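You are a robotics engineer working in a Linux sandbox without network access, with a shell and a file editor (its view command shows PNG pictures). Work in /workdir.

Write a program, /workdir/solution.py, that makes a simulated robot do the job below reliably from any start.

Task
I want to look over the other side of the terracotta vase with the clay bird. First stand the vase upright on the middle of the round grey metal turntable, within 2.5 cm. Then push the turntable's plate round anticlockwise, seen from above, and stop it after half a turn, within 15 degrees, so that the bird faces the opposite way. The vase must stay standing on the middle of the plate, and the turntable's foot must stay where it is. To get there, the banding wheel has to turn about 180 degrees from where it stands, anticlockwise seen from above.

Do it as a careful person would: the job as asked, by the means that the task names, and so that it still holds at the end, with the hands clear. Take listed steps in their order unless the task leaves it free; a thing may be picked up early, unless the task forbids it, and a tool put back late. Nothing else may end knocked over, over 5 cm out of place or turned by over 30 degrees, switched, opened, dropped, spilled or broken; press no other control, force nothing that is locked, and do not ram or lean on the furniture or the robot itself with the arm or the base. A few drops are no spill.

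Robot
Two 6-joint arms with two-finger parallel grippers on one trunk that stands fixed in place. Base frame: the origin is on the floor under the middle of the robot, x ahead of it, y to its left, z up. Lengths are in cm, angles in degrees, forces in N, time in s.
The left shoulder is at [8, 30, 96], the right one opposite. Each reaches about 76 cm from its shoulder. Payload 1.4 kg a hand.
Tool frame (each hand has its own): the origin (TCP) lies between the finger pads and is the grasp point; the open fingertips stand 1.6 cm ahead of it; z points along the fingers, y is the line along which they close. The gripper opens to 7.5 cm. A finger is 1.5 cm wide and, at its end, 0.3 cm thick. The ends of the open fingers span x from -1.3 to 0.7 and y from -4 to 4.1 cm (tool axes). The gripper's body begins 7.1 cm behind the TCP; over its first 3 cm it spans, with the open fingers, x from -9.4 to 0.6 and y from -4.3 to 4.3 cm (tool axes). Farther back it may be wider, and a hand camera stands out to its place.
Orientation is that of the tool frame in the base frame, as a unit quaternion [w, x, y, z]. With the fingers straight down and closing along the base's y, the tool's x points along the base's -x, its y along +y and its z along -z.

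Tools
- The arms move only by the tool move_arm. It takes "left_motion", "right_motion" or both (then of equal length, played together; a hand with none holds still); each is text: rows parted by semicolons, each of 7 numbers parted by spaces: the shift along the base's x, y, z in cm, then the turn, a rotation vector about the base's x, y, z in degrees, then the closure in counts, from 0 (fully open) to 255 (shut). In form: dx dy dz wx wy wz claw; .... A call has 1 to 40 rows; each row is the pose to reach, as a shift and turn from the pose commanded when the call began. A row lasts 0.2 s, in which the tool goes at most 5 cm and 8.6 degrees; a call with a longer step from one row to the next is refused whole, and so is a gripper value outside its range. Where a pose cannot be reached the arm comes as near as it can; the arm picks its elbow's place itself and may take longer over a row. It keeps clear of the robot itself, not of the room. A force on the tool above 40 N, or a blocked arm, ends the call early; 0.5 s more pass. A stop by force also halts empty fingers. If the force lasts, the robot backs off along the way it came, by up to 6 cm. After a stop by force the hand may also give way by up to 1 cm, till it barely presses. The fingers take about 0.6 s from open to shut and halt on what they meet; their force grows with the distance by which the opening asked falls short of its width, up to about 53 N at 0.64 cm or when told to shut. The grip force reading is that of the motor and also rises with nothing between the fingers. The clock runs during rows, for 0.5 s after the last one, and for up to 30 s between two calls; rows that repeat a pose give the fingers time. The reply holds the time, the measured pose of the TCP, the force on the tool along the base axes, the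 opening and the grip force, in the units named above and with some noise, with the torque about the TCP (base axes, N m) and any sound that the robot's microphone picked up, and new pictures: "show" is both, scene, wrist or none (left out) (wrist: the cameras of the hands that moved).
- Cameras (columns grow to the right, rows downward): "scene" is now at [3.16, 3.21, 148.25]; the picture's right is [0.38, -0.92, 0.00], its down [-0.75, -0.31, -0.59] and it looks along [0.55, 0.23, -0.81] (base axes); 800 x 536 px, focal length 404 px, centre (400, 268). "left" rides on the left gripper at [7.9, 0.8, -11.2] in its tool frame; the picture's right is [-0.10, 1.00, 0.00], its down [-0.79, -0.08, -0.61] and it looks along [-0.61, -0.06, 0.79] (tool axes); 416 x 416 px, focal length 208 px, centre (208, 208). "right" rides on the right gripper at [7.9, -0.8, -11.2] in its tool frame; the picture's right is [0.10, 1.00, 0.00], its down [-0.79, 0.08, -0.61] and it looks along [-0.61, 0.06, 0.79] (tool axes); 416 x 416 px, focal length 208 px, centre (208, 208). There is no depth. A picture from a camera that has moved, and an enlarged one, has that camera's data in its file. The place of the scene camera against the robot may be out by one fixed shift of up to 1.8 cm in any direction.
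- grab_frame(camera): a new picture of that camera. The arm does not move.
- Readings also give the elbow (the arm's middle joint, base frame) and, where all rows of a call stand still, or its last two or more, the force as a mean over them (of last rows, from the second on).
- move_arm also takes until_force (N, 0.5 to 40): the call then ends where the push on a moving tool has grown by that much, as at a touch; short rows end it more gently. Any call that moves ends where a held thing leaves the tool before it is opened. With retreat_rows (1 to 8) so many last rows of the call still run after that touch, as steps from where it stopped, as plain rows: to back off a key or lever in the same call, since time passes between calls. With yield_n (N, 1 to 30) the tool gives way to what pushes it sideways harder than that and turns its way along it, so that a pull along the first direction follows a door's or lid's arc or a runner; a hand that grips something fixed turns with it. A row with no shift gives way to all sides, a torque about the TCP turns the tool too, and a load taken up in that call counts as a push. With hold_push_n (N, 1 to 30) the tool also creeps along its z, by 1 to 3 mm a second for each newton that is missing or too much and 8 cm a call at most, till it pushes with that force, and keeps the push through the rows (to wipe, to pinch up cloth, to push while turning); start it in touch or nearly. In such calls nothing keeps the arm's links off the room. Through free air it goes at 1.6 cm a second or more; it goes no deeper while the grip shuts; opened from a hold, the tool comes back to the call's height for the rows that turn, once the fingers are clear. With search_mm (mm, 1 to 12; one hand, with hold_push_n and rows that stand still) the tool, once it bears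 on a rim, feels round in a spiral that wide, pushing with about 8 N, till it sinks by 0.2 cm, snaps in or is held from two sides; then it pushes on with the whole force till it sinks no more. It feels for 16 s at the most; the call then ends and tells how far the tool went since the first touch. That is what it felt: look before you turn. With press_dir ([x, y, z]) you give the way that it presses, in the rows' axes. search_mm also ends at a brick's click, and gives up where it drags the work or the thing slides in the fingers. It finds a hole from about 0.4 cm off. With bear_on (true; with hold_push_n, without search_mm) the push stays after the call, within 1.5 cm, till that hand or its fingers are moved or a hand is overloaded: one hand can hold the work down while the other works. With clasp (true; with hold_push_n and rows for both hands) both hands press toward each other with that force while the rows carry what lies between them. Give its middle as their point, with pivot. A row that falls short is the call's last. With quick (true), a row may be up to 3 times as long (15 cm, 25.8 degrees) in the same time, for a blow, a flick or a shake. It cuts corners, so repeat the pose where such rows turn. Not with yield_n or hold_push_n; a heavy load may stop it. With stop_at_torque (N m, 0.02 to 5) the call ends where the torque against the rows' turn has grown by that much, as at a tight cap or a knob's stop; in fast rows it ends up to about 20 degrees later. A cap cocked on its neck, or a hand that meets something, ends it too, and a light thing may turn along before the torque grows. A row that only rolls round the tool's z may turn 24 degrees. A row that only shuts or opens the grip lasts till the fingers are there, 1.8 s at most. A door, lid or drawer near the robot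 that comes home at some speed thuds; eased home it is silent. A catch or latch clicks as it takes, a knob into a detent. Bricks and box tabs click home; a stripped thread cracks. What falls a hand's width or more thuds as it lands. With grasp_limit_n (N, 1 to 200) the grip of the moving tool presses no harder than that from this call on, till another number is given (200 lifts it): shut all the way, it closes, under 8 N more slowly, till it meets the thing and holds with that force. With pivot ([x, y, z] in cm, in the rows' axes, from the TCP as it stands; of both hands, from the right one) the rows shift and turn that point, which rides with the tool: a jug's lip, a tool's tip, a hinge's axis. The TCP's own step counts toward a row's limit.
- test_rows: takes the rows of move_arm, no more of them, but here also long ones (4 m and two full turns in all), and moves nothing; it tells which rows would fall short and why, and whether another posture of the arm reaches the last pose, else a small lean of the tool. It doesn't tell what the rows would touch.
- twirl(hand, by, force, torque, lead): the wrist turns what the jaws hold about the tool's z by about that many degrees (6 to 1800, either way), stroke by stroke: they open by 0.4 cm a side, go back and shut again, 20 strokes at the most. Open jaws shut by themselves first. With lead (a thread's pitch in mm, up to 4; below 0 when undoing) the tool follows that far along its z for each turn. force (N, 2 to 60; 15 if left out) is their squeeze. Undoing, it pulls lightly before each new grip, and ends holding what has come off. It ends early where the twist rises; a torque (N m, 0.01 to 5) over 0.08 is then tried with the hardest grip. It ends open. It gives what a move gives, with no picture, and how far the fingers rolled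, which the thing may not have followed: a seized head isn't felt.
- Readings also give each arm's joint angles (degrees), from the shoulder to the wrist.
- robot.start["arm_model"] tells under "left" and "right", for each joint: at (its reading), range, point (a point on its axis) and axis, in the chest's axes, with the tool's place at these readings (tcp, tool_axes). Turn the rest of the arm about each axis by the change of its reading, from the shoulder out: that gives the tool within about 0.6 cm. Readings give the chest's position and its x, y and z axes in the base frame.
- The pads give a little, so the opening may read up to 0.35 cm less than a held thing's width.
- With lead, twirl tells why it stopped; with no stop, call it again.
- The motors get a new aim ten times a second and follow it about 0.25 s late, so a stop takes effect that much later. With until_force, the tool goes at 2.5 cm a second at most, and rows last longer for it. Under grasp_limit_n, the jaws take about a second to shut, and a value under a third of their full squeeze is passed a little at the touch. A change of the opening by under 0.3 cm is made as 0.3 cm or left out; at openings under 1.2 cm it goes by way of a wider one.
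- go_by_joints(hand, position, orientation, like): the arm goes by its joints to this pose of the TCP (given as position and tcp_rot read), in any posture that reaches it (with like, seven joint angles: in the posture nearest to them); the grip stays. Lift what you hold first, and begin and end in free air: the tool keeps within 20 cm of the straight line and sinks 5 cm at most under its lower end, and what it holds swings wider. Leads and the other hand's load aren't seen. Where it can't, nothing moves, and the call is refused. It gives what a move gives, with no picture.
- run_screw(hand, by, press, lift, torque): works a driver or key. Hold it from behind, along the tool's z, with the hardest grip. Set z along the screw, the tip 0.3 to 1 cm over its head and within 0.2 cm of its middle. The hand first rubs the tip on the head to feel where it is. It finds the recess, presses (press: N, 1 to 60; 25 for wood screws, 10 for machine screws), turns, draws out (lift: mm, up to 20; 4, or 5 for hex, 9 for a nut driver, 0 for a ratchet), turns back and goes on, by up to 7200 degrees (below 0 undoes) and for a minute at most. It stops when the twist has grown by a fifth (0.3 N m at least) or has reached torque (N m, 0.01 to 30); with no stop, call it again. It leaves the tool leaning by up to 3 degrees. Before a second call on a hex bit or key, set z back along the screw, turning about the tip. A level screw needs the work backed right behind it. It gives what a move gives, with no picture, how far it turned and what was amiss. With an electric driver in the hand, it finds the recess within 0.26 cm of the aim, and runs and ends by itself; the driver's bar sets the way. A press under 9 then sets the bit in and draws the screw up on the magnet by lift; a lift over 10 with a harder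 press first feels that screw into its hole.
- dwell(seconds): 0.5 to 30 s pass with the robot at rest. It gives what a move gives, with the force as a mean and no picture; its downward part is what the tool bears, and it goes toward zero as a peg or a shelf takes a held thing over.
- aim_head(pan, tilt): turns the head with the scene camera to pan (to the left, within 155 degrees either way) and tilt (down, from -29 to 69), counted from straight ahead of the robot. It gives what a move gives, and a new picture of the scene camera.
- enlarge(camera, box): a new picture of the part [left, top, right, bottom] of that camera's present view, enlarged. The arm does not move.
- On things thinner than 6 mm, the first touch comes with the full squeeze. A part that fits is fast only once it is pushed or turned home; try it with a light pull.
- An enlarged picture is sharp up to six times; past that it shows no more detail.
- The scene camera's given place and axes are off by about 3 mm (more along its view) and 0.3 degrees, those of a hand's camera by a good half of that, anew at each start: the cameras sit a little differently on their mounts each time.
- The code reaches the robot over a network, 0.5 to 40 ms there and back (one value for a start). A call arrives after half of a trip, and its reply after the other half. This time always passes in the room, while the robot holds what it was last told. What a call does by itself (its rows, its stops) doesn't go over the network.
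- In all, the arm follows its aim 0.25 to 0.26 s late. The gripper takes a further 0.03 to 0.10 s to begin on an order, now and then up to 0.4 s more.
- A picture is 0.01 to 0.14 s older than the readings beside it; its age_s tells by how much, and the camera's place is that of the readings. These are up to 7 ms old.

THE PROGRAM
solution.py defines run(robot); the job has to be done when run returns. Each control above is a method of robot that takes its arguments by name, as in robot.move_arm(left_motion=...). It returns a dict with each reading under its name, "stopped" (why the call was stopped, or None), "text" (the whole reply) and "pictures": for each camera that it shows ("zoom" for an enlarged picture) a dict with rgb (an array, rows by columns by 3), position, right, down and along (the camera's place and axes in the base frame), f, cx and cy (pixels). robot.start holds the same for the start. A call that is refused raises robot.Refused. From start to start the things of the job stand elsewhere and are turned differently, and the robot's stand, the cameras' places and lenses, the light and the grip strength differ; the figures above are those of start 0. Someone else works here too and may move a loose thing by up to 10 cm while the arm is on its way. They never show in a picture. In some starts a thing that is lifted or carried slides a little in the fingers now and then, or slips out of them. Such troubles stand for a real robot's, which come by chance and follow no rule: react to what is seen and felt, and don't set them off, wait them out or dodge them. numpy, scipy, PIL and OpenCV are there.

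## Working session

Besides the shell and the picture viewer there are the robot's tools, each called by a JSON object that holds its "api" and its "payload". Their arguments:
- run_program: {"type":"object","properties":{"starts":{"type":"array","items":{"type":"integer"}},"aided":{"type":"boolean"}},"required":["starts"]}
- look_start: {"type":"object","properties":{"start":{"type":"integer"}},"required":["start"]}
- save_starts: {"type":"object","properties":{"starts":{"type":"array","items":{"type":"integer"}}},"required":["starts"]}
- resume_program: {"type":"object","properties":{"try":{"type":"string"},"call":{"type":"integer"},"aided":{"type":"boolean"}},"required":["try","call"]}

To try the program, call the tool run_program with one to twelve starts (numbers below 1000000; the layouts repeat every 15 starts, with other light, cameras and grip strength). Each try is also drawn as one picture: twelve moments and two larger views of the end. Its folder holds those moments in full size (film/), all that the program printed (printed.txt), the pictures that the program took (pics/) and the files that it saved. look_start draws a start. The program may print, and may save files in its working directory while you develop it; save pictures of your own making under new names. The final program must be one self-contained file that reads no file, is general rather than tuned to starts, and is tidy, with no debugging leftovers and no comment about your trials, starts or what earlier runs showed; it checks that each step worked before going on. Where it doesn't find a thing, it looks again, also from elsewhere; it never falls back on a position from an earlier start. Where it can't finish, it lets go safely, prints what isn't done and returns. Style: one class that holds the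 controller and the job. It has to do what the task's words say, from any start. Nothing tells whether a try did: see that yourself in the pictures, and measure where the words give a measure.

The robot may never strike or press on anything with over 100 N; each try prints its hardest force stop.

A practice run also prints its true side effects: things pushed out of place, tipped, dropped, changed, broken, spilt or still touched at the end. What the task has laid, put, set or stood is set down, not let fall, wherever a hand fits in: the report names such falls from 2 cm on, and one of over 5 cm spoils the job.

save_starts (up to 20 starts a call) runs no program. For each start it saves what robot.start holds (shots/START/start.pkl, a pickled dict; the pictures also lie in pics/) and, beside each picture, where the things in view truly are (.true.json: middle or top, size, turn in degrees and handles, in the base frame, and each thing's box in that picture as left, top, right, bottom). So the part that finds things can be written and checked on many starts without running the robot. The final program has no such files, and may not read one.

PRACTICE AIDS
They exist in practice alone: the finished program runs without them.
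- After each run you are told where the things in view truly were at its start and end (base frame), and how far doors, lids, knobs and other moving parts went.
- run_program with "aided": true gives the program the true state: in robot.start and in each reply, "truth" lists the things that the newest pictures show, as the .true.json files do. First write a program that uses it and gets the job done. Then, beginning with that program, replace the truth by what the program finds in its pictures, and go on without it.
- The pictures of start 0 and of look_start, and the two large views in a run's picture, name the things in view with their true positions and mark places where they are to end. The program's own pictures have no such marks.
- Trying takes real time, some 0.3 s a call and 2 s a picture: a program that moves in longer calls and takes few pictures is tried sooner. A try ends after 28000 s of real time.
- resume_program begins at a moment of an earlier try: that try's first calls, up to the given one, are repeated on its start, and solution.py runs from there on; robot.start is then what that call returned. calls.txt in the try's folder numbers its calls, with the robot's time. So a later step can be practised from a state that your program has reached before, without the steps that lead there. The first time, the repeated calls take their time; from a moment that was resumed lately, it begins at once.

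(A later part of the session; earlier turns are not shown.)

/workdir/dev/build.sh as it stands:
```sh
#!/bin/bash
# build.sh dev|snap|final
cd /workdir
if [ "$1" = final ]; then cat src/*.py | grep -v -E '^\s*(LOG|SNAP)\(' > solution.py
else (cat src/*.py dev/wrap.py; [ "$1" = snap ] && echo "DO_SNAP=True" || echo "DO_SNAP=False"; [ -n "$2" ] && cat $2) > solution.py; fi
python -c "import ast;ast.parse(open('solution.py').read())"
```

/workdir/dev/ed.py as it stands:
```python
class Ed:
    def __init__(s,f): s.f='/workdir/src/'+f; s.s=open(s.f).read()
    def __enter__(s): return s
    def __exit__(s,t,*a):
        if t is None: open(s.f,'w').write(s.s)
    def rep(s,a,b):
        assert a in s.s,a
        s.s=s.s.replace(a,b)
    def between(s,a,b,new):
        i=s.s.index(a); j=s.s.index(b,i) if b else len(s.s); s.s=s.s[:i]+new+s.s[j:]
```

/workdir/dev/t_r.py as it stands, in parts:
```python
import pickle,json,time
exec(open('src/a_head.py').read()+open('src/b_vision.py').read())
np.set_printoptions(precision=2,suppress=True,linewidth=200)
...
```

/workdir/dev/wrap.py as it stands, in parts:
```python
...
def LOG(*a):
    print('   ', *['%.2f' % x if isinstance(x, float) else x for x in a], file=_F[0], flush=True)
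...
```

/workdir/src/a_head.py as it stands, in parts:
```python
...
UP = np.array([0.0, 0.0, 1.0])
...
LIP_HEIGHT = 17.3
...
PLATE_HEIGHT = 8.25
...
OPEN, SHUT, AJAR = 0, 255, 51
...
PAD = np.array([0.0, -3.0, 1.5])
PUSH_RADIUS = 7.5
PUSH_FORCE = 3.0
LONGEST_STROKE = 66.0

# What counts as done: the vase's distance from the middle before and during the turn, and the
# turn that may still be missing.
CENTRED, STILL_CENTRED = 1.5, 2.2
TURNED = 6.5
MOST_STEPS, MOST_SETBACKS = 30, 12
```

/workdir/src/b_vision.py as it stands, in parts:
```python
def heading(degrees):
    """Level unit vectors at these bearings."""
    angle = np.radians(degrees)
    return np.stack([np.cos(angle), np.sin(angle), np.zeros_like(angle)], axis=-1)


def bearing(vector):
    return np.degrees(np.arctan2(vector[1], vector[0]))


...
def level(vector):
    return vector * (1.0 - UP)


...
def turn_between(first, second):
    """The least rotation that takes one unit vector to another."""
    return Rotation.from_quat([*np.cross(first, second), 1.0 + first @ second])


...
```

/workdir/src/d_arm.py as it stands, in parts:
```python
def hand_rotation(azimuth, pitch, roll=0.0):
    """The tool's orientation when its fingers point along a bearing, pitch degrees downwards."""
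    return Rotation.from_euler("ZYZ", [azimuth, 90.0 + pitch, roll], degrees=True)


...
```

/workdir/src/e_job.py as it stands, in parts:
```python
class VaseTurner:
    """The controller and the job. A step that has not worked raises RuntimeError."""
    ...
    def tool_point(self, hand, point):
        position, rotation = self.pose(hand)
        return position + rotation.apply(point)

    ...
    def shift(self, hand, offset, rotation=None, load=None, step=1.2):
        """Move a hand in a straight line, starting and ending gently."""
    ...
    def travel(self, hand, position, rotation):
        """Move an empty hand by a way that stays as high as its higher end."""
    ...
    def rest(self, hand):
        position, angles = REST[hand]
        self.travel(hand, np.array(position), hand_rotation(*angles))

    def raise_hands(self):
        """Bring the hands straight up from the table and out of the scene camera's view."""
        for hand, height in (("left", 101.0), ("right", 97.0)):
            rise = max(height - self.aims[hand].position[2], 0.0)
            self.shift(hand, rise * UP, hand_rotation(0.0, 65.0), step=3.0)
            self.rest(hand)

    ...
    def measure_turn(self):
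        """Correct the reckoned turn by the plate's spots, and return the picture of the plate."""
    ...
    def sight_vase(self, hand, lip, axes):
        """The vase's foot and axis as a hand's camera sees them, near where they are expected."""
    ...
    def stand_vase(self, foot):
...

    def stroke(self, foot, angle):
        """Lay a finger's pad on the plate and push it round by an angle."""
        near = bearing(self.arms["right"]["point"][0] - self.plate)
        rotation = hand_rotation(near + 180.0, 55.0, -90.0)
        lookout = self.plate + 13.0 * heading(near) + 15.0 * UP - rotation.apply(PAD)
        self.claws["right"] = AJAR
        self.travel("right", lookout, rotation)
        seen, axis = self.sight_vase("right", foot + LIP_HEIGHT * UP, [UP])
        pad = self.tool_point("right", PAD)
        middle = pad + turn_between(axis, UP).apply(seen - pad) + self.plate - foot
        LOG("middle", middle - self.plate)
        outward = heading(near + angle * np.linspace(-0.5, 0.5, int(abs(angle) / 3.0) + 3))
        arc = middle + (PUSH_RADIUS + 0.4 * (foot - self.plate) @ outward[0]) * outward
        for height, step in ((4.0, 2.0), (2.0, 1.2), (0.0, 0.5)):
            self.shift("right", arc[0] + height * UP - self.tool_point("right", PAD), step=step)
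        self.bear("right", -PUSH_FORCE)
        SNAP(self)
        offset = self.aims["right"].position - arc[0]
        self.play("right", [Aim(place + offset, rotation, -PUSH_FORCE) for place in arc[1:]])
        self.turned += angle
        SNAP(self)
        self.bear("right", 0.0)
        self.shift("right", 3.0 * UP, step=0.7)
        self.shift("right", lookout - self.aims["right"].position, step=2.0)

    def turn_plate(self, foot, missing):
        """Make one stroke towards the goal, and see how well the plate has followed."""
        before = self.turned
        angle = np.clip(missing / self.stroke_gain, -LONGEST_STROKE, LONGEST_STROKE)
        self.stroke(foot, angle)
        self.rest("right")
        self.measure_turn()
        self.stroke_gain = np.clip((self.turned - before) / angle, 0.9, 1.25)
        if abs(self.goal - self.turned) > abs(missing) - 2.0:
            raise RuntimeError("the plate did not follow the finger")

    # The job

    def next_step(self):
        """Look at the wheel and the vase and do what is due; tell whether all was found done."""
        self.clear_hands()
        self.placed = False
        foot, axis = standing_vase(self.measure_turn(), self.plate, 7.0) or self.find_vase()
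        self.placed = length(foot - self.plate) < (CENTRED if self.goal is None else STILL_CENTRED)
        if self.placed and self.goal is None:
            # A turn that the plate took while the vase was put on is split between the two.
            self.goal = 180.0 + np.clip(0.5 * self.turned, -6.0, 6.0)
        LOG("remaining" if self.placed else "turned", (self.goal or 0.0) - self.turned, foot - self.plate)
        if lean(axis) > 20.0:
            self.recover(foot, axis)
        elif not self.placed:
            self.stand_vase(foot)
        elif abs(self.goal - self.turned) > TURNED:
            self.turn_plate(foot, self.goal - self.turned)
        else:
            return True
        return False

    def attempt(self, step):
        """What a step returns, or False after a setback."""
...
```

View /tmp/r6.png

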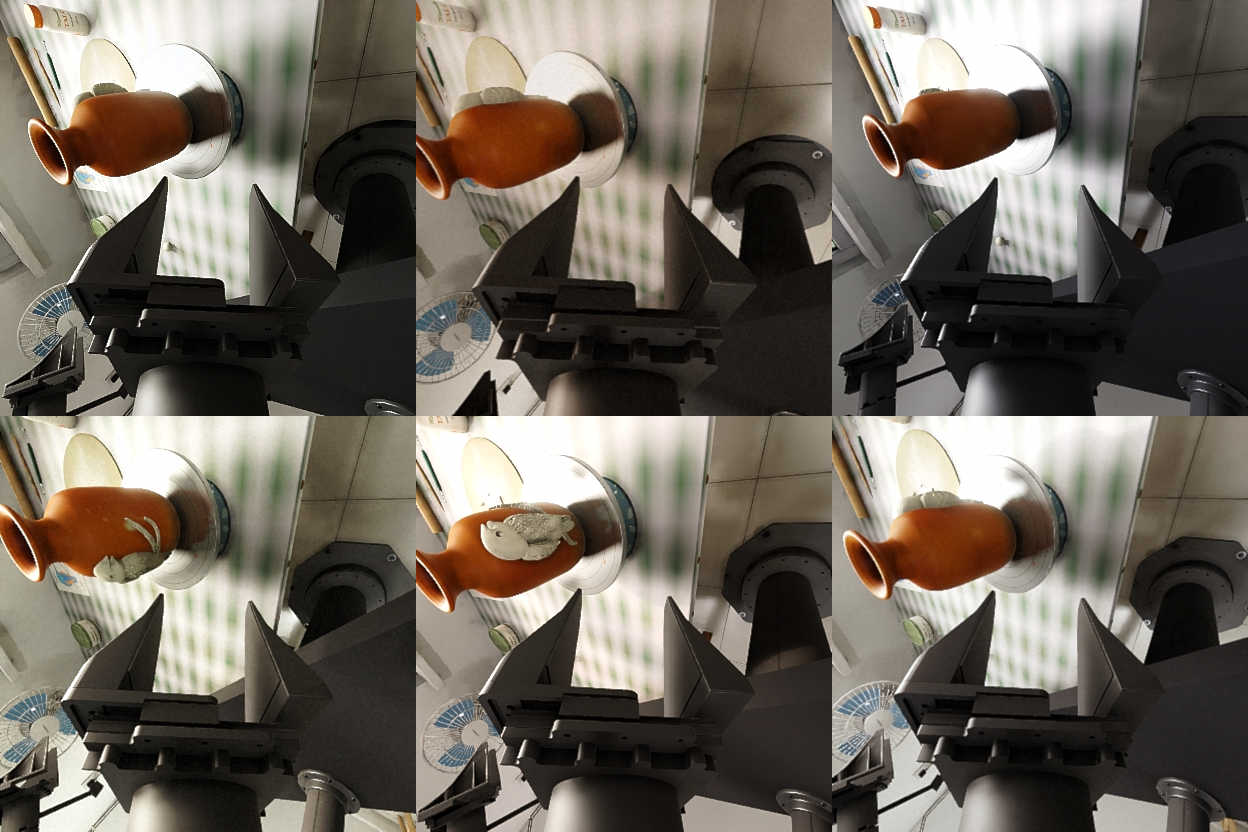

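```bash
cd /workdir && cat > /tmp/e5.py <<'EOF'
exec(open('/workdir/dev/ed.py').read())
with Ed('a_head.py') as e:
    e.rep("PUSH_RADIUS = 7.5\n","PUSH_RADIUS, EMPTY_PUSH_RADIUS = 7.5, 5.8\n")
    e.rep("""# What counts as done: the vase's distance from the middle before and during the turn, and the
# turn that may still be missing.
""","""# What counts as done: the vase's distance from the middle before and during the turn, the turn
# that the empty plate may have taken, and the turn that may still be missing at the end.
""")
    e.rep("TURNED = 6.5\n","UNTURNED, TURNED = 12.0, 6.5\n")
with Ed('e_job.py') as e:
    e.between('''    def stroke(''','''        for height, step in ((4.0''','''    def seen_arc(self, outward, foot):
        """The pad's way round the vase, laid out from where the right camera sees the vase."""
        seen, axis = self.sight_vase("right", foot + LIP_HEIGHT * UP, [UP])
        pad = self.tool_point("right", PAD)
        middle = pad + turn_between(axis, UP).apply(seen - pad) + self.plate - foot
        LOG("middle", middle - self.plate)
        return middle + (PUSH_RADIUS + 0.4 * (foot - self.plate) @ outward[0]) * outward

    def felt_arc(self, outward):
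        """The pad's way on the empty plate, at the height where the sinking hand stays behind."""
        arc = self.plate + EMPTY_PUSH_RADIUS * outward
        for height in (8.0, 4.5):
            self.shift("right", arc[0] + height * UP - self.tool_point("right", PAD))
        free = self.tool_point("right", PAD)[2]
        for depth in range(1, 13):
            self.shift("right", -UP, step=0.6)
            reached = self.tool_point("right", PAD)[2]
            LOG("lag", depth, reached - free + depth, reached - self.plate[2])
            if reached > free - depth + 2.0:
                return level(arc) + reached * UP
        raise RuntimeError("the finger did not find the plate")

    def stroke(self, angle, foot):
        """Lay a finger's pad on the plate and push it round by an angle."""
        near = bearing(self.arms["right"]["point"][0] - self.plate)
        rotation = hand_rotation(near + 180.0, 55.0, -90.0)
        lookout = self.plate + 13.0 * heading(near) + 15.0 * UP - rotation.apply(PAD)
        self.claws["right"] = AJAR
        self.travel("right", lookout, rotation)
        outward = heading(near + angle * np.linspace(-0.5, 0.5, int(abs(angle) / 3.0) + 3))
        arc = self.felt_arc(outward) if foot is None else self.seen_arc(outward, foot)
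''')
    e.between('''    def turn_plate(''','''    # The job''','''    def turn_plate(self, goal, foot=None):
        """Make one stroke towards a goal, with or without the vase, and see how far it went."""
        before = self.turned
        angle = np.clip((goal - before) / self.stroke_gain, -LONGEST_STROKE, LONGEST_STROKE)
        self.stroke(angle, foot)
        self.rest("right")
        self.measure_turn()
        LOG("stroke went", before, angle, self.turned)
        self.stroke_gain = np.clip((self.turned - before) / angle, 0.9, 1.25)
        if abs(goal - self.turned) > abs(goal - before) - 2.0:
            raise RuntimeError("the plate did not follow the finger")

''')
    e.rep('''        elif not self.placed:
            self.stand_vase(foot)
''','''        elif foot[2] < self.plate[2] - 0.5 * PLATE_HEIGHT and abs(self.turned) > UNTURNED:
            # The plate must make its whole half turn with the vase on it.
            self.goal = None
            self.turn_plate(0.0)
        elif not self.placed:
            self.stand_vase(foot)
''')
    e.rep("self.turn_plate(foot, self.goal - self.turned)","self.turn_plate(self.goal, foot)")
    e.rep("180.0 + np.clip(0.5 * self.turned, -6.0, 6.0)","180.0 + 0.5 * np.clip(self.turned, -UNTURNED, UNTURNED)")
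EOF
python /tmp/e5.py; cat > dev/x_fake.py <<'EOF'
def _run3(self):
    self.raise_hands()
    self.turned=[41.,-14.,14.,-60.,100.,-25.,20.][int(self.robot.start['pictures']['scene']['rgb'].sum())%7]
    self.measure_turn(); seq=[self.turned]
    for _ in range(5):
        if abs(self.turned)<=UNTURNED: break
        self.attempt(self.next_step); seq.append(self.turned)
    print('SEQ',np.round(seq))
VaseTurner.run=_run3
EOF
dev/build.sh dev dev/x_fake.py
```

```text
(no output)
```

{"api": "run_program", "payload": {"starts": [61], "aided": true}}

```text
start 61: the program ran to its end; ended at 51 s after 34 calls; force stops 0; side effects: none; picture: runs/032_start61/film.png
truly, at the start (base frame, cm): bird vase middle [55.4, 35.8, 84.5], turned 166.0 degrees; banding wheel plate top [49.5, -1.8, 84.1], turned -44.0 degrees; banding wheel middle [49.5, -1.8, 83.4], turned to -0.0 degrees (shut 0.0, open 360.0); clay ball middle [36.4, 35.8, 77.0]; desk fan speed dial middle [38.2, 75.7, 80.5], turned to 0.0 degrees (shut 0.0, open 120.0); small round clay cutter middle [11.5, 59.7, 76.8], turned -44.0 degrees; clay tub lid middle [56.1, 58.4, 80.9], turned -34.0 degrees; clay tub middle [56.1, 58.4, 78.4], turned -34.0 degrees; desk fan middle [40.6, 82.3, 95.8], turned -20.0 degrees; banding wheel stand middle [49.5, -1.8, 78.7], turned -44.0 degrees; right table drawer middle [72.4, -21.2, 67.4], slid to 0.0 (shut 0.0, open 25.0)
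truly, at the end (base frame, cm): bird vase middle [55.4, 35.8, 84.5], turned 166.0 degrees; banding wheel plate top [49.5, -1.8, 84.1], turned -53.0 degrees; banding wheel middle [49.5, -1.8, 83.4], turned to -8.8 degrees (shut 0.0, open 360.0); clay ball middle [36.4, 35.8, 77.0]; fan rotor middle [39.2, 78.4, 102.3], turned to 0.0 degrees (shut 0.0, open 180.0); clay tub lid middle [56.1, 58.4, 80.9], turned -34.0 degrees; small round clay cutter middle [11.5, 59.7, 76.8], turned -44.0 degrees; clay tub middle [56.1, 58.4, 78.4], turned -34.0 degrees; banding wheel stand middle [49.5, -1.8, 78.7], turned -44.0 degrees; desk fan speed dial middle [38.2, 75.7, 80.5], turned to 0.0 degrees (shut 0.0, open 120.0); large round clay cutter middle [17.4, 69.4, 76.8], turned -44.0 degrees; left table drawer middle [22.0, 27.3, 67.4], slid to 0.0 (shut 0.0, open 25.0)
truly, parts that move: banding wheel turns from 0 (shut) to 360 (open) degrees: -0 at the start, -8.8 to 17.4 on the way, -8.8 at the end; desk fan speed dial turns from 0 (shut) to 120 (open) degrees: 0 at the start, 0 to 0 on the way, 0 at the end; right table drawer slides from 0 (shut) to 250 (open) mm: 0 at the start, 0 to 0 on the way, 0 at the end; fan rotor turns from 0 (shut) to 180 (open) degrees: 0 at the start, 0 to 0 on the way, 0 at the end; left table drawer slides from 0 (shut) to 250 (open) mm: 0 at the start, 0 to 0 on the way, 0 at the end
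SEQ [14.  5.]
```

```bash
cd /workdir && sed -E 's/ +/ /g; s/\| v .* w / w /' runs/032*/log.txt | grep "lag\|stroke\|felt" | cut -c1-120
```

```text
12 stroke.travel.shift t17 r [ 33.04 -34.03 99.21] Fz 0.7 gap 6.08  w -0.0
13 stroke.travel.shift t20 r [ 36.04 -10.53 99.03] Fz 0.5 gap 6.08  w -0.0
14 stroke.felt_arc.shift t22 r [42.23 -6.16 92.37] Fz -0.6 gap 6.08  w -0.0
15 stroke.felt_arc.shift t24 r [42.9 -6.3 89.24] Fz 2.3 gap 6.08  w -0.0
16 stroke.felt_arc.shift t25 r [42.9 -6.25 88.2 ] Fz 1.8 gap 6.08  w -0.0
 lag 1 -0.05 4.06
17 stroke.felt_arc.shift t26 r [42.93 -6.26 87.18] Fz 2.5 gap 6.08  w -0.0
 lag 2 -0.06 3.05
18 stroke.felt_arc.shift t27 r [42.97 -6.26 86.14] Fz 2.0 gap 6.08  w -0.0
 lag 3 -0.10 2.01
19 stroke.felt_arc.shift t28 r [42.96 -6.26 85.24] Fz 1.0 gap 6.08  w -0.0
 lag 4 -0.00 1.10
20 stroke.felt_arc.shift t30 r [42.83 -6.32 84.17] Fz 2.0 gap 6.08  w -0.0
 lag 5 -0.08 0.03
21 stroke.felt_arc.shift t31 r [43.2 -6.17 83.59] Fz 3.9 gap 6.08  w 4.2
 lag 6 0.39 -0.50
22 stroke.felt_arc.shift t32 r [43.73 -6.01 83.45] Fz 4.8 gap 6.08  w 11.6
 lag 7 1.35 -0.54
23 stroke.felt_arc.shift t33 r [44.33 -5.71 83.29] Fz 7.3 gap 6.08  w 17.4
 lag 8 2.31 -0.58
24 turn_plate.stroke.shift t34 r [41.45 -7.35 84.53] Fz -2.2 gap 6.08  w 4.2
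25 turn_plate.stroke.shift t36 r [42.21 -6.6 85.73] Fz -0.5 gap 6.08  w 4.2
26 turn_plate.stroke.shift t37 r [42.68 -6.25 84.12] Fz 1.7 gap 6.08  w 4.2
27 stroke.bear.shift t39 r [42.46 -6.45 83.62] Fz 4.0 gap 6.08  w 4.6
28 turn_plate.stroke t41 r [41.65 -5.4 83.64] Fz 4.3 gap 6.08  w -7.9
29 stroke.bear.shift t43 r [41.76 -5.17 83.79] Fz 0.8 gap 6.08  w -8.8
30 turn_plate.stroke.shift t45 r [41.51 -5.36 85.89] Fz -2.4 gap 6.08  w -8.8
31 turn_plate.stroke.shift t47 r [ 36.06 -10.05 98.54] Fz -1.9 gap 6.08  w -8.8
 stroke went 14.00 -14.00 5.00
```

```bash
cd /workdir && python - <<'EOF'
exec(open('/workdir/dev/ed.py').read())
with Ed('e_job.py') as e:
    e.rep("free - depth + 2.0","free - depth + 1.1")
EOF
dev/build.sh dev dev/x_fake.py
```

```text
(no output)
```

{"api": "run_program", "payload": {"starts": [62,64,65,67,69,70,71], "aided": true}}

```text
start 62: the program ran to its end; ended at 47 s after 32 calls; force stops 0; side effects: none; picture: runs/033_start62/film.png
truly, at the start (base frame, cm): bird vase middle [50.1, 31.1, 85.6], turned -58.0 degrees; banding wheel plate top [52.3, -0.3, 85.1], turned -43.0 degrees; banding wheel middle [52.3, -0.3, 84.5], turned to -0.0 degrees (shut 0.0, open 360.0); clay ball middle [38.6, 37.1, 78.1]; small round clay cutter middle [13.4, 60.7, 77.9], turned -43.0 degrees; desk fan speed dial middle [39.9, 77.0, 81.6], turned to 0.0 degrees (shut 0.0, open 120.0); clay tub lid middle [58.0, 60.0, 82.0], turned -33.0 degrees; clay tub middle [58.0, 60.0, 79.5], turned -33.0 degrees; desk fan middle [42.2, 83.7, 96.8], turned -19.0 degrees; banding wheel stand middle [52.3, -0.3, 79.8], turned -43.0 degrees; right table drawer middle [75.5, -19.4, 68.5], slid to 0.0 (shut 0.0, open 25.0)
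truly, at the end (base frame, cm): bird vase middle [50.1, 31.1, 85.6], turned -58.0 degrees; banding wheel plate top [52.3, -0.3, 85.1], turned -46.0 degrees; banding wheel middle [52.3, -0.3, 84.5], turned to -2.5 degrees (shut 0.0, open 360.0); clay ball middle [38.6, 37.1, 78.1]; fan rotor middle [40.8, 79.7, 103.4], turned to 0.0 degrees (shut 0.0, open 180.0); small round clay cutter middle [13.4, 60.7, 77.9], turned -43.0 degrees; clay tub lid middle [58.0, 60.0, 82.0], turned -33.0 degrees; left table drawer middle [24.4, 28.4, 68.5], slid to 0.0 (shut 0.0, open 25.0); clay tub middle [58.0, 60.0, 79.5], turned -33.0 degrees; large round clay cutter middle [19.1, 70.4, 77.9], turned -43.0 degrees; banding wheel stand middle [52.3, -0.3, 79.8], turned -43.0 degrees; desk fan speed dial middle [39.9, 77.0, 81.6], turned to 0.0 degrees (shut 0.0, open 120.0)
truly, parts that move: banding wheel turns from 0 (shut) to 360 (open) degrees: -0 at the start, -2.5 to 11.8 on the way, -2.5 at the end; desk fan speed dial turns from 0 (shut) to 120 (open) degrees: 0 at the start, 0 to 0 on the way, 0 at the end; right table drawer slides from 0 (shut) to 250 (open) mm: 0 at the start, 0 to 0 on the way, 0 at the end; fan rotor turns from 0 (shut) to 180 (open) degrees: 0 at the start, 0 to 0 on the way, 0 at the end; left table drawer slides from 0 (shut) to 250 (open) mm: 0 at the start, 0 to 0 on the way, 0 at the end
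SEQ [14. 12.]

start 64: the program ran to its end; ended at 47 s after 32 calls; force stops 0; side effects: none; picture: runs/033_start64/film.png
truly, at the start (base frame, cm): bird vase middle [40.4, 24.7, 84.2], turned 133.0 degrees; banding wheel plate top [40.6, -7.6, 83.7], turned -51.0 degrees; banding wheel middle [40.6, -7.6, 83.0], turned to -0.0 degrees (shut 0.0, open 360.0); clay ball middle [32.1, 31.3, 76.7]; clay tub lid middle [54.4, 51.4, 80.6], turned -41.0 degrees; clay tub middle [54.4, 51.4, 78.1], turned -41.0 degrees; banding wheel stand middle [40.6, -7.6, 78.4], turned -51.0 degrees; kingfisher sketch middle [72.7, 39.2, 75.5], its own corners [[60.0, 37.2, 75.5], [70.3, 26.6, 75.5], [85.4, 41.2, 75.5], [75.1, 51.9, 75.5]], 100% lying open; round rolling board middle [63.7, 6.0, 75.7], turned -51.0 degrees; rolled clay beak middle [61.9, 4.1, 76.2]; needle tool middle [71.8, -13.7, 76.0], turned 45.0 degrees; ball stylus middle [85.0, 13.1, 75.9], turned -58.0 degrees; talc bottle cap middle [73.3, -3.6, 84.8], turned -51.0 degrees; fine brush middle [78.2, -19.5, 76.5], turned 39.0 degrees; talc bottle middle [73.3, -3.6, 80.3], turned -51.0 degrees; modelling stick middle [88.1, 17.1, 75.9], turned -46.0 degrees
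truly, at the end (base frame, cm): bird vase middle [40.4, 24.7, 84.2], turned 133.0 degrees; banding wheel plate top [40.6, -7.6, 83.7], turned -30.0 degrees; banding wheel middle [40.6, -7.6, 83.0], turned to 20.6 degrees (shut 0.0, open 360.0); clay ball middle [32.1, 31.3, 76.7]; fan rotor middle [40.0, 73.2, 102.0], turned to 0.0 degrees (shut 0.0, open 180.0); banding wheel stand middle [40.6, -7.6, 78.4], turned -51.0 degrees; clay tub lid middle [54.4, 51.4, 80.6], turned -41.0 degrees; clay tub middle [54.4, 51.4, 78.1], turned -41.0 degrees; desk fan speed dial middle [38.7, 70.7, 80.2], turned to 0.0 degrees (shut 0.0, open 120.0); small round clay cutter middle [10.3, 58.0, 76.5], turned -51.0 degrees; desk fan middle [41.9, 77.0, 95.4], turned -27.0 degrees; large round clay cutter middle [17.3, 66.9, 76.5], turned -51.0 degrees; right table drawer middle [61.0, -29.6, 67.0], slid to 0.0 (shut 0.0, open 25.0)
truly, parts that move: banding wheel turns from 0 (shut) to 360 (open) degrees: -0 at the start, -0 to 20.6 on the way, 20.6 at the end; fan rotor turns from 0 (shut) to 180 (open) degrees: 0 at the start, 0 to 0 on the way, 0 at the end; desk fan speed dial turns from 0 (shut) to 120 (open) degrees: 0 at the start, 0 to 0 on the way, 0 at the end; right table drawer slides from 0 (shut) to 250 (open) mm: 0 at the start, 0 to 0 on the way, 0 at the end
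SEQ [-14.   6.]

start 65: the program ran to its end; ended at 52 s after 35 calls; force stops 0; side effects: none; picture: runs/033_start65/film.png
truly, at the start (base frame, cm): bird vase middle [38.6, 26.3, 84.4], turned 46.0 degrees; banding wheel plate top [44.6, 2.9, 84.0], turned -42.0 degrees; banding wheel middle [44.6, 2.9, 83.3], turned to -0.0 degrees (shut 0.0, open 360.0); round rolling board middle [65.3, 20.0, 76.0], turned -42.0 degrees; small clay lump middle [69.0, 23.3, 76.5]; clay ball middle [30.2, 40.0, 76.9]; banding wheel stand middle [44.6, 2.9, 78.6], turned -42.0 degrees; talc bottle cap middle [76.3, 11.9, 85.1], turned -42.0 degrees; talc bottle middle [76.3, 11.9, 80.6], turned -42.0 degrees; kingfisher sketch middle [69.1, 54.2, 75.8], its own corners [[56.9, 50.2, 75.7], [68.7, 41.3, 75.8], [81.3, 58.1, 75.7], [69.5, 67.0, 75.8]], 100% lying open; clay tub lid middle [49.1, 63.4, 80.8], turned -32.0 degrees; clay tub middle [49.1, 63.4, 78.3], turned -32.0 degrees; ball stylus middle [85.3, 30.2, 76.2], turned -49.0 degrees; right table drawer middle [68.2, -15.7, 67.3], slid to 0.0 (shut 0.0, open 25.0); modelling stick middle [87.7, 34.7, 76.2], turned -37.0 degrees; needle tool middle [76.4, 1.8, 76.3], turned 54.0 degrees
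truly, at the end (base frame, cm): bird vase middle [38.6, 26.3, 84.4], turned 46.0 degrees; banding wheel plate top [44.6, 2.9, 84.0], turned -15.0 degrees; banding wheel middle [44.6, 2.9, 83.3], turned to 27.0 degrees (shut 0.0, open 360.0); clay ball middle [30.2, 40.0, 76.9]; clay tub lid middle [49.1, 63.4, 80.8], turned -32.0 degrees; clay tub middle [49.1, 63.4, 78.3], turned -32.0 degrees; fan rotor middle [31.5, 82.7, 102.2], turned to 0.0 degrees (shut 0.0, open 180.0); left table drawer middle [16.1, 31.1, 67.3], slid to 0.0 (shut 0.0, open 25.0)
truly, parts that move: banding wheel turns from 0 (shut) to 360 (open) degrees: -0 at the start, -9.9 to 27.5 on the way, 27 at the end; right table drawer slides from 0 (shut) to 250 (open) mm: 0 at the start, 0 to 0 on the way, 0 at the end; fan rotor turns from 0 (shut) to 180 (open) degrees: 0 at the start, 0 to 0 on the way, 0 at the end; left table drawer slides from 0 (shut) to 250 (open) mm: 0 at the start, 0 to 0 on the way, 0 at the end
SEQ [-25.   2.]

start 67: the program ran to its end; ended at 93 s after 60 calls; force stops 0; side effects: none; picture: runs/033_start67/film.png
truly, at the start (base frame, cm): bird vase middle [41.9, 19.8, 84.4], turned -48.0 degrees; banding wheel plate top [45.9, -1.8, 84.0], turned -41.0 degrees; banding wheel middle [45.9, -1.8, 83.3], turned to -0.0 degrees (shut 0.0, open 360.0); clay ball middle [30.7, 34.9, 76.9]; clay tub lid middle [49.1, 58.7, 80.8], turned -31.0 degrees; banding wheel stand middle [45.9, -1.8, 78.6], turned -41.0 degrees; clay tub middle [49.1, 58.7, 78.3], turned -31.0 degrees; round rolling board middle [66.3, 15.6, 76.0], turned -41.0 degrees; kingfisher sketch middle [69.3, 49.9, 75.8], its own corners [[57.2, 45.7, 75.7],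 [69.2, 37.1, 75.8], [81.4, 54.2, 75.7], [69.4, 62.8, 75.8]], 100% lying open; right table drawer middle [70.0, -19.9, 67.3], slid to 0.0 (shut 0.0, open 25.0); talc bottle cap middle [77.4, 7.8, 85.1], turned -41.0 degrees; talc bottle middle [77.4, 7.8, 80.6], turned -41.0 degrees
truly, at the end (base frame, cm): bird vase middle [41.9, 19.8, 84.4], turned -48.0 degrees; banding wheel plate top [45.9, -1.8, 84.0], turned 14.0 degrees; banding wheel middle [45.9, -1.8, 83.3], turned to 54.2 degrees (shut 0.0, open 360.0); clay ball middle [30.7, 34.9, 76.9]; clay tub lid middle [49.1, 58.7, 80.8], turned -31.0 degrees; clay tub middle [49.1, 58.7, 78.3], turned -31.0 degrees; banding wheel stand middle [45.9, -1.8, 78.6], turned -41.0 degrees; small round clay cutter middle [4.5, 57.4, 76.7], turned -41.0 degrees; left table drawer middle [16.8, 25.7, 67.3], slid to 0.0 (shut 0.0, open 25.0); desk fan middle [32.3, 81.6, 95.7], turned -17.0 degrees; large round clay cutter middle [9.8, 67.4, 76.7], turned -41.0 degrees
truly, parts that move: banding wheel turns from 0 (shut) to 360 (open) degrees: -0 at the start, -24.5 to 195.5 on the way, 54.2 at the end; right table drawer slides from 0 (shut) to 250 (open) mm: 0 at the start, 0 to 0 on the way, 0 at the end; fan rotor turns from 0 (shut) to 180 (open) degrees: 0 at the start, 0 to 0 on the way, 0 at the end; desk fan speed dial turns from 0 (shut) to 120 (open) degrees: 0 at the start, 0 to 0 on the way, 0 at the end; left table drawer slides from 0 (shut) to 250 (open) mm: 0 at the start, 0 to 0 on the way, 0 at the end
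Setback: the plate did not follow the finger.
SEQ [-60. 114.  -6.]

start 69: the program ran to its end; ended at 76 s after 54 calls; force stops 0; side effects: none; picture: runs/033_start69/film.png
truly, at the start (base frame, cm): bird vase middle [60.4, 24.1, 84.9], turned 93.0 degrees; banding wheel plate top [51.9, -8.1, 84.4], turned -51.0 degrees; banding wheel middle [51.9, -8.1, 83.7], turned to -0.0 degrees (shut 0.0, open 360.0); clay ball middle [43.4, 30.8, 77.4]; banding wheel stand middle [51.9, -8.1, 79.0], turned -51.0 degrees; clay tub lid middle [65.7, 50.9, 81.3], turned -41.0 degrees; clay tub middle [65.7, 50.9, 78.8], turned -41.0 degrees; small round clay cutter middle [21.6, 57.5, 77.1], turned -51.0 degrees; right table drawer middle [72.3, -30.1, 67.7], slid to 0.0 (shut 0.0, open 25.0); large round clay cutter middle [28.5, 66.4, 77.1], turned -51.0 degrees; round rolling board middle [75.0, 5.5, 76.4], turned -51.0 degrees
truly, at the end (base frame, cm): bird vase middle [60.4, 24.1, 84.9], turned 93.0 degrees; banding wheel plate top [51.9, -8.1, 84.4], turned -57.0 degrees; banding wheel middle [51.9, -8.1, 83.7], turned to -5.8 degrees (shut 0.0, open 360.0); clay ball middle [43.4, 30.8, 77.4]; small round clay cutter middle [21.6, 57.5, 77.1], turned -51.0 degrees; fan rotor middle [51.3, 72.7, 102.7], turned to 0.0 degrees (shut 0.0, open 180.0); banding wheel stand middle [51.9, -8.1, 79.0], turned -51.0 degrees; large round clay cutter middle [28.5, 66.4, 77.1], turned -51.0 degrees; clay tub lid middle [65.7, 50.9, 81.3], turned -41.0 degrees; clay tub middle [65.7, 50.9, 78.8], turned -41.0 degrees; desk fan middle [53.2, 76.5, 96.1], turned -27.0 degrees
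truly, parts that move: banding wheel turns from 0 (shut) to 360 (open) degrees: -0 at the start, -5.8 to 17.5 on the way, -5.8 at the end; right table drawer slides from 0 (shut) to 250 (open) mm: 0 at the start, 0 to 0 on the way, 0 at the end; fan rotor turns from 0 (shut) to 180 (open) degrees: 0 at the start, 0 to 0 on the way, 0 at the end
Setback: the plate did not follow the finger.
SEQ [14. 14.  9.]

start 70: the program ran to its end; ended at 50 s after 33 calls; force stops 0; side effects: none; picture: runs/033_start70/film.png
truly, at the start (base frame, cm): bird vase middle [42.5, 17.1, 84.0], turned 14.0 degrees; banding wheel plate top [46.4, -1.3, 83.6], turned -44.0 degrees; banding wheel middle [46.4, -1.3, 82.9], turned to -0.0 degrees (shut 0.0, open 360.0); clay ball middle [33.2, 36.2, 76.5]; banding wheel stand middle [46.4, -1.3, 78.2], turned -44.0 degrees; clay tub lid middle [52.8, 59.0, 80.5], turned -34.0 degrees; clay tub middle [52.8, 59.0, 77.9], turned -34.0 degrees; round rolling board middle [67.6, 15.0, 75.6], turned -44.0 degrees; right table drawer middle [69.4, -20.6, 66.9], slid to 0.0 (shut 0.0, open 25.0); kingfisher sketch middle [72.5, 49.1, 75.4], its own corners [[60.2, 45.6, 75.3], [71.7, 36.3, 75.4], [84.9, 52.7, 75.3], [73.3, 61.9, 75.4]], 100% lying open
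truly, at the end (base frame, cm): bird vase middle [42.5, 17.1, 84.0], turned 14.0 degrees; banding wheel plate top [46.4, -1.3, 83.6], turned -57.0 degrees; banding wheel middle [46.4, -1.3, 82.9], turned to -12.8 degrees (shut 0.0, open 360.0); clay ball middle [33.2, 36.2, 76.5]; clay tub lid middle [52.8, 59.0, 80.5], turned -34.0 degrees; fan rotor middle [35.9, 78.8, 101.8], turned to 0.0 degrees (shut 0.0, open 180.0); clay tub middle [52.8, 59.0, 77.9], turned -34.0 degrees; small round clay cutter middle [8.3, 60.1, 76.3], turned -44.0 degrees; banding wheel stand middle [46.4, -1.3, 78.2], turned -44.0 degrees; left table drawer middle [18.8, 27.7, 66.9], slid to 0.0 (shut 0.0, open 25.0); large round clay cutter middle [14.1, 69.8, 76.3], turned -44.0 degrees
truly, parts that move: banding wheel turns from 0 (shut) to 360 (open) degrees: -0 at the start, -12.8 to 8.9 on the way, -12.8 at the end; right table drawer slides from 0 (shut) to 250 (open) mm: 0 at the start, 0 to 0 on the way, 0 at the end; fan rotor turns from 0 (shut) to 180 (open) degrees: 0 at the start, 0 to 0 on the way, 0 at the end; left table drawer slides from 0 (shut) to 250 (open) mm: 0 at the start, 0 to 0 on the way, 0 at the end
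SEQ [20.  8.]

start 71: the program ran to its end; ended at 46 s after 32 calls; force stops 0; side effects: none; picture: runs/033_start71/film.png
truly, at the start (base frame, cm): bird vase middle [53.4, 15.2, 84.9], turned -61.0 degrees; banding wheel plate top [42.9, -10.1, 84.5], turned -51.0 degrees; banding wheel middle [42.9, -10.1, 83.8], turned to -0.0 degrees (shut 0.0, open 360.0); clay ball middle [34.6, 28.8, 77.4]; banding wheel stand middle [42.9, -10.1, 79.1], turned -51.0 degrees; clay tub lid middle [57.0, 48.8, 81.4], turned -41.0 degrees; clay tub middle [57.0, 48.8, 78.8], turned -41.0 degrees; right table drawer middle [63.3, -32.2, 67.8], slid to 0.0 (shut 0.0, open 25.0); needle tool middle [74.2, -16.3, 76.8], turned 45.0 degrees; kingfisher sketch middle [75.2, 36.6, 76.3], its own corners [[62.5, 34.6, 76.2], [72.8, 24.0, 76.3], [87.9, 38.5, 76.2], [77.7, 49.2, 76.3]], 100% lying open; small round clay cutter middle [12.9, 55.6, 77.2], turned -51.0 degrees; round rolling board middle [66.1, 3.4, 76.5], turned -51.0 degrees; rolled clay beak middle [64.3, 1.5, 77.0]; large round clay cutter middle [19.9, 64.5, 77.2], turned -51.0 degrees; fan rotor middle [42.7, 70.7, 102.7], turned to 0.0 degrees (shut 0.0, open 180.0); fine brush middle [80.5, -22.2, 77.3], turned 39.0 degrees
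truly, at the end (base frame, cm): bird vase middle [53.4, 15.2, 84.9], turned -61.0 degrees; banding wheel plate top [42.9, -10.1, 84.5], turned -63.0 degrees; banding wheel middle [42.9, -10.1, 83.8], turned to -12.0 degrees (shut 0.0, open 360.0); fan rotor middle [42.7, 70.7, 102.7], turned to 0.0 degrees (shut 0.0, open 180.0); clay ball middle [34.6, 28.8, 77.4]; banding wheel stand middle [42.9, -10.1, 79.1], turned -51.0 degrees; clay tub lid middle [57.0, 48.8, 81.4], turned -41.0 degrees; desk fan speed dial middle [41.4, 68.2, 81.0], turned to 0.0 degrees (shut 0.0, open 120.0); small round clay cutter middle [12.9, 55.6, 77.2], turned -51.0 degrees; clay tub middle [57.0, 48.8, 78.8], turned -41.0 degrees; large round clay cutter middle [19.9, 64.5, 77.2], turned -51.0 degrees; desk fan middle [44.6, 74.4, 96.2], turned -27.0 degrees; right table drawer middle [63.3, -32.2, 67.8], slid to 0.0 (shut 0.0, open 25.0)
truly, parts that move: banding wheel turns from 0 (shut) to 360 (open) degrees: -0 at the start, -12 to 25.4 on the way, -12 at the end; right table drawer slides from 0 (shut) to 250 (open) mm: 0 at the start, 0 to 0 on the way, 0 at the end; fan rotor turns from 0 (shut) to 180 (open) degrees: 0 at the start, 0 to 0 on the way, 0 at the end; desk fan speed dial turns from 0 (shut) to 120 (open) degrees: 0 at the start, 0 to 0 on the way, 0 at the end
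SEQ [20.  8.]
```

```bash
cd /workdir && for d in runs/033*; do echo $d $(grep " lag" $d/log.txt | awk '{printf "%s ", $3}') $(grep "stroke went" $d/log.txt); done
```

```text
runs/033_start62 -0.05 0.00 -0.02 0.05 0.29 1.25 stroke went 14.00 -14.00 11.50
runs/033_start64 -0.11 0.00 -0.13 0.10 1.01 2.00 stroke went -14.00 14.00 6.50
runs/033_start65 -0.05 -0.03 -0.04 -0.03 -0.02 -0.03 -0.05 0.26 1.15 stroke went -25.00 25.00 2.50
runs/033_start67 -0.03 -0.03 0.02 -0.04 -0.07 0.15 1.08 2.05 0.00 -0.10 0.02 -0.06 0.03 0.07 1.02 1.99 stroke went -60.00 60.00 113.50 stroke went 113.50 -66.00 -6.00
runs/033_start69 0.07 0.12 0.07 0.62 1.59 0.04 0.10 0.02 0.60 1.58 stroke went 14.00 -14.00 14.50 stroke went 14.50 -16.11 8.50
runs/033_start70 -0.05 0.06 0.08 0.11 0.07 0.19 1.16 stroke went 20.00 -20.00 7.50
runs/033_start71 0.00 -0.08 -0.07 -0.06 0.77 1.72 stroke went 20.00 -20.00 8.00
```

```bash
cd /workdir && sed -E 's/ +/ /g; s/ gap.*\| v .* w / w /' runs/033_start67/log.txt | grep "stroke\|felt" | cut -c1-120 | sed -n 9,21p; python - <<'EOF'
import glob,re,numpy as np
o=[]
for f in sorted(glob.glob('runs/0[12]*/log.txt')):
    m=[np.array(x.split(),float) for x in re.findall(r'middle \[([^\]]*)\]',open(f).read())]
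    if m: m=np.median(m,axis=0); o.append('%s:%.1f'%(f[14:-8],.8*m[0]+.6*m[1]))
print(*o)
EOF
```

```text
20 stroke.felt_arc.shift t29 r [37.63 -3.33 84.53] Fz 2.5 w -0.0
21 stroke.felt_arc.shift t30 r [37.65 -3.29 83.73] Fz 2.7 w -1.4
22 stroke.felt_arc.shift t32 r [38.06 -2.53 83.54] Fz 4.4 w -12.2
23 stroke.felt_arc.shift t33 r [38.56 -1.73 83.37] Fz 5.4 w -24.5
24 turn_plate.stroke.shift t34 r [36.44 -5.42 84.99] Fz -1.5 w 58.6
25 turn_plate.stroke.shift t35 r [37.22 -4.25 85.99] Fz 0.6 w 109.6
26 turn_plate.stroke.shift t37 r [37.34 -3.61 83.81] Fz 2.3 w 116.1
27 stroke.bear.shift t39 r [37.25 -3.63 83.67] Fz 4.6 w 115.7
28 turn_plate.stroke t44 r [40.51 -8.23 83.53] Fz 3.1 w 173.7
29 stroke.bear.shift t46 r [40.59 -8.27 83.63] Fz 2.2 w 174.0
30 turn_plate.stroke.shift t48 r [40.32 -8.54 85.65] Fz -2.1 w 174.0
31 turn_plate.stroke.shift t50 r [ 32.44 -10.91 98.78] Fz -2.0 w 174.0
 stroke went -60.00 60.00 113.50
20:1.5 26:-0.6 29:-0.1 31:-0.1 34:-0.1 37:0.8 39:0.6 42:1.5 45:-0.6 20:2.0 60:0.1 61:0.5 62:0.3 63:-0.8 64:1.2 65:0.9 66:-0.1 67:1.1 68:-0.0 69:0.2 70:1.6 71:-0.3 72:1.3
```

```bash
cd /workdir && python - <<'EOF'
exec(open('/workdir/dev/ed.py').read())
with Ed('a_head.py') as e:
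    e.rep("7.5, 5.8","7.5, 6.2")
with Ed('e_job.py') as e:
    e.between('''        for depth in range(1, 13):''','''        raise RuntimeError("the finger did not find''','''        for depth in np.arange(0.5, 9.5, 0.5):
            self.shift("right", -0.5 * UP)
            reached = self.tool_point("right", PAD)[2]
            LOG("lag", depth, reached - free + depth, reached - self.plate[2])
            if reached > free - depth + 0.5:
                self.shift("right", 2.0 * UP, step=0.2)
                return level(arc) + reached * UP
''')
EOF
dev/build.sh dev dev/x_fake.py
```

```text
(no output)
```

{"api": "run_program", "payload": {"starts": [62,67,69,68], "aided": true}}

```text
start 62: the program ran to its end; ended at 54 s after 38 calls; force stops 0; side effects: none; picture: runs/034_start62/film.png
truly, at the start (base frame, cm): bird vase middle [50.1, 31.1, 85.6], turned -58.0 degrees; banding wheel plate top [52.3, -0.3, 85.1], turned -43.0 degrees; banding wheel middle [52.3, -0.3, 84.5], turned to -0.0 degrees (shut 0.0, open 360.0); clay ball middle [38.6, 37.1, 78.1]; small round clay cutter middle [13.4, 60.7, 77.9], turned -43.0 degrees; desk fan speed dial middle [39.9, 77.0, 81.6], turned to 0.0 degrees (shut 0.0, open 120.0); clay tub lid middle [58.0, 60.0, 82.0], turned -33.0 degrees; clay tub middle [58.0, 60.0, 79.5], turned -33.0 degrees; desk fan middle [42.2, 83.7, 96.8], turned -19.0 degrees; banding wheel stand middle [52.3, -0.3, 79.8], turned -43.0 degrees; right table drawer middle [75.5, -19.4, 68.5], slid to 0.0 (shut 0.0, open 25.0)
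truly, at the end (base frame, cm): bird vase middle [50.1, 31.1, 85.6], turned -58.0 degrees; banding wheel plate top [52.3, -0.3, 85.1], turned -50.0 degrees; banding wheel middle [52.3, -0.3, 84.5], turned to -6.8 degrees (shut 0.0, open 360.0); clay ball middle [38.6, 37.1, 78.1]; fan rotor middle [40.8, 79.7, 103.4], turned to 0.0 degrees (shut 0.0, open 180.0); small round clay cutter middle [13.4, 60.7, 77.9], turned -43.0 degrees; clay tub lid middle [58.0, 60.0, 82.0], turned -33.0 degrees; clay tub middle [58.0, 60.0, 79.5], turned -33.0 degrees; large round clay cutter middle [19.1, 70.4, 77.9], turned -43.0 degrees; banding wheel stand middle [52.3, -0.3, 79.8], turned -43.0 degrees; desk fan speed dial middle [39.9, 77.0, 81.6], turned to 0.0 degrees (shut 0.0, open 120.0)
truly, parts that move: banding wheel turns from 0 (shut) to 360 (open) degrees: -0 at the start, -6.8 to 4.7 on the way, -6.8 at the end; desk fan speed dial turns from 0 (shut) to 120 (open) degrees: 0 at the start, 0 to 0 on the way, 0 at the end; right table drawer slides from 0 (shut) to 250 (open) mm: 0 at the start, 0 to 0 on the way, 0 at the end; fan rotor turns from 0 (shut) to 180 (open) degrees: 0 at the start, 0 to 0 on the way, 0 at the end
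SEQ [14.  7.]

start 67: the program ran to its end; ended at 60 s after 40 calls; force stops 0; side effects: none; picture: runs/034_start67/film.png
truly, at the start (base frame, cm): bird vase middle [41.9, 19.8, 84.4], turned -48.0 degrees; banding wheel plate top [45.9, -1.8, 84.0], turned -41.0 degrees; banding wheel middle [45.9, -1.8, 83.3], turned to -0.0 degrees (shut 0.0, open 360.0); clay ball middle [30.7, 34.9, 76.9]; clay tub lid middle [49.1, 58.7, 80.8], turned -31.0 degrees; banding wheel stand middle [45.9, -1.8, 78.6], turned -41.0 degrees; clay tub middle [49.1, 58.7, 78.3], turned -31.0 degrees; round rolling board middle [66.3, 15.6, 76.0], turned -41.0 degrees; kingfisher sketch middle [69.3, 49.9, 75.8], its own corners [[57.2, 45.7, 75.7], [69.2, 37.1, 75.8], [81.4, 54.2, 75.7], [69.4, 62.8, 75.8]], 100% lying open; right table drawer middle [70.0, -19.9, 67.3], slid to 0.0 (shut 0.0, open 25.0); talc bottle cap middle [77.4, 7.8, 85.1], turned -41.0 degrees; talc bottle middle [77.4, 7.8, 80.6], turned -41.0 degrees
truly, at the end (base frame, cm): bird vase middle [41.9, 19.8, 84.4], turned -48.0 degrees; banding wheel plate top [45.9, -1.8, 84.0], turned 19.0 degrees; banding wheel middle [45.9, -1.8, 83.3], turned to 60.0 degrees (shut 0.0, open 360.0); clay ball middle [30.7, 34.9, 76.9]; clay tub lid middle [49.1, 58.7, 80.8], turned -31.0 degrees; clay tub middle [49.1, 58.7, 78.3], turned -31.0 degrees; banding wheel stand middle [45.9, -1.8, 78.6], turned -41.0 degrees; small round clay cutter middle [4.5, 57.4, 76.7], turned -41.0 degrees; left table drawer middle [16.8, 25.7, 67.3], slid to 0.0 (shut 0.0, open 25.0); desk fan middle [32.3, 81.6, 95.7], turned -17.0 degrees; large round clay cutter middle [9.8, 67.4, 76.7], turned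 -41.0 degrees
truly, parts that move: banding wheel turns from 0 (shut) to 360 (open) degrees: -0 at the start, -6 to 60.2 on the way, 60 at the end; right table drawer slides from 0 (shut) to 250 (open) mm: 0 at the start, 0 to 0 on the way, 0 at the end; fan rotor turns from 0 (shut) to 180 (open) degrees: 0 at the start, 0 to 0 on the way, 0 at the end; desk fan speed dial turns from 0 (shut) to 120 (open) degrees: 0 at the start, 0 to 0 on the way, 0 at the end; left table drawer slides from 0 (shut) to 250 (open) mm: 0 at the start, 0 to 0 on the way, 0 at the end
SEQ [-60.  -0.]

start 69: the program ran to its end; ended at 50 s after 35 calls; force stops 0; side effects: none; picture: runs/034_start69/film.png
truly, at the start (base frame, cm): bird vase middle [60.4, 24.1, 84.9], turned 93.0 degrees; banding wheel plate top [51.9, -8.1, 84.4], turned -51.0 degrees; banding wheel middle [51.9, -8.1, 83.7], turned to -0.0 degrees (shut 0.0, open 360.0); clay ball middle [43.4, 30.8, 77.4]; banding wheel stand middle [51.9, -8.1, 79.0], turned -51.0 degrees; clay tub lid middle [65.7, 50.9, 81.3], turned -41.0 degrees; clay tub middle [65.7, 50.9, 78.8], turned -41.0 degrees; small round clay cutter middle [21.6, 57.5, 77.1], turned -51.0 degrees; right table drawer middle [72.3, -30.1, 67.7], slid to 0.0 (shut 0.0, open 25.0); large round clay cutter middle [28.5, 66.4, 77.1], turned -51.0 degrees; round rolling board middle [75.0, 5.5, 76.4], turned -51.0 degrees
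truly, at the end (base frame, cm): bird vase middle [60.4, 24.1, 84.9], turned 93.0 degrees; banding wheel plate top [51.9, -8.1, 84.4], turned -60.0 degrees; banding wheel middle [51.9, -8.1, 83.7], turned to -9.2 degrees (shut 0.0, open 360.0); clay ball middle [43.4, 30.8, 77.4]; small round clay cutter middle [21.6, 57.5, 77.1], turned -51.0 degrees; fan rotor middle [51.3, 72.7, 102.7], turned to 0.0 degrees (shut 0.0, open 180.0); banding wheel stand middle [51.9, -8.1, 79.0], turned -51.0 degrees; large round clay cutter middle [28.5, 66.4, 77.1], turned -51.0 degrees; clay tub lid middle [65.7, 50.9, 81.3], turned -41.0 degrees; clay tub middle [65.7, 50.9, 78.8], turned -41.0 degrees; desk fan middle [53.2, 76.5, 96.1], turned -27.0 degrees
truly, parts that move: banding wheel turns from 0 (shut) to 360 (open) degrees: -0 at the start, -9.2 to 3.3 on the way, -9.2 at the end; right table drawer slides from 0 (shut) to 250 (open) mm: 0 at the start, 0 to 0 on the way, 0 at the end; fan rotor turns from 0 (shut) to 180 (open) degrees: 0 at the start, 0 to 0 on the way, 0 at the end
SEQ [14.  5.]

start 68: the program ran to its end; ended at 102 s after 69 calls; force stops 0; side effects: none; picture: runs/034_start68/film.png
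truly, at the start (base frame, cm): bird vase middle [49.0, 20.0, 84.8], turned 121.0 degrees; banding wheel plate top [49.3, -1.7, 84.4], turned -43.0 degrees; banding wheel middle [49.3, -1.7, 83.7], turned to -0.0 degrees (shut 0.0, open 360.0); clay ball middle [35.9, 35.8, 77.3]; banding wheel stand middle [49.3, -1.7, 79.0], turned -43.0 degrees; clay tub lid middle [55.4, 58.6, 81.3], turned -33.0 degrees; clay tub middle [55.4, 58.6, 78.7], turned -33.0 degrees; round rolling board middle [70.5, 14.8, 76.4], turned -43.0 degrees; right table drawer middle [72.5, -20.9, 67.7], slid to 0.0 (shut 0.0, open 25.0); kingfisher sketch middle [75.1, 48.9, 76.2], its own corners [[62.8, 45.3, 76.1], [74.4, 36.1, 76.2], [87.5, 52.5, 76.1], [75.9, 61.7, 76.2]], 100% lying open; small round clay cutter middle [10.8, 59.4, 77.1], turned -43.0 degrees
truly, at the end (base frame, cm): bird vase middle [49.0, 20.0, 84.8], turned 121.0 degrees; banding wheel plate top [49.3, -1.7, 84.4], turned -141.0 degrees; banding wheel middle [49.3, -1.7, 83.7], turned to -97.8 degrees (shut 0.0, open 360.0); clay ball middle [35.9, 35.8, 77.3]; clay tub lid middle [55.4, 58.6, 81.3], turned -33.0 degrees; fan rotor middle [38.3, 78.4, 102.6], turned to 0.0 degrees (shut 0.0, open 180.0); clay tub middle [55.4, 58.6, 78.7], turned -33.0 degrees; small round clay cutter middle [10.8, 59.4, 77.1], turned -43.0 degrees; left table drawer middle [21.6, 27.2, 67.7], slid to 0.0 (shut 0.0, open 25.0); desk fan speed dial middle [37.4, 75.7, 80.9], turned to 0.0 degrees (shut 0.0, open 120.0); banding wheel stand middle [49.3, -1.7, 79.0], turned -43.0 degrees; large round clay cutter middle [16.6, 69.2, 77.1], turned -43.0 degrees; desk fan middle [39.7, 82.3, 96.1], turned -19.0 degrees
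truly, parts that move: banding wheel turns from 0 (shut) to 360 (open) degrees: -0 at the start, -98 to 10.6 on the way, -97.8 at the end; right table drawer slides from 0 (shut) to 250 (open) mm: 0 at the start, 0 to 0 on the way, 0 at the end; fan rotor turns from 0 (shut) to 180 (open) degrees: 0 at the start, 0 to 0 on the way, 0 at the end; desk fan speed dial turns from 0 (shut) to 120 (open) degrees: 0 at the start, 0 to 0 on the way, 0 at the end; left table drawer slides from 0 (shut) to 250 (open) mm: 0 at the start, 0 to 0 on the way, 0 at the end
SEQ [100.  32.   2.]
```

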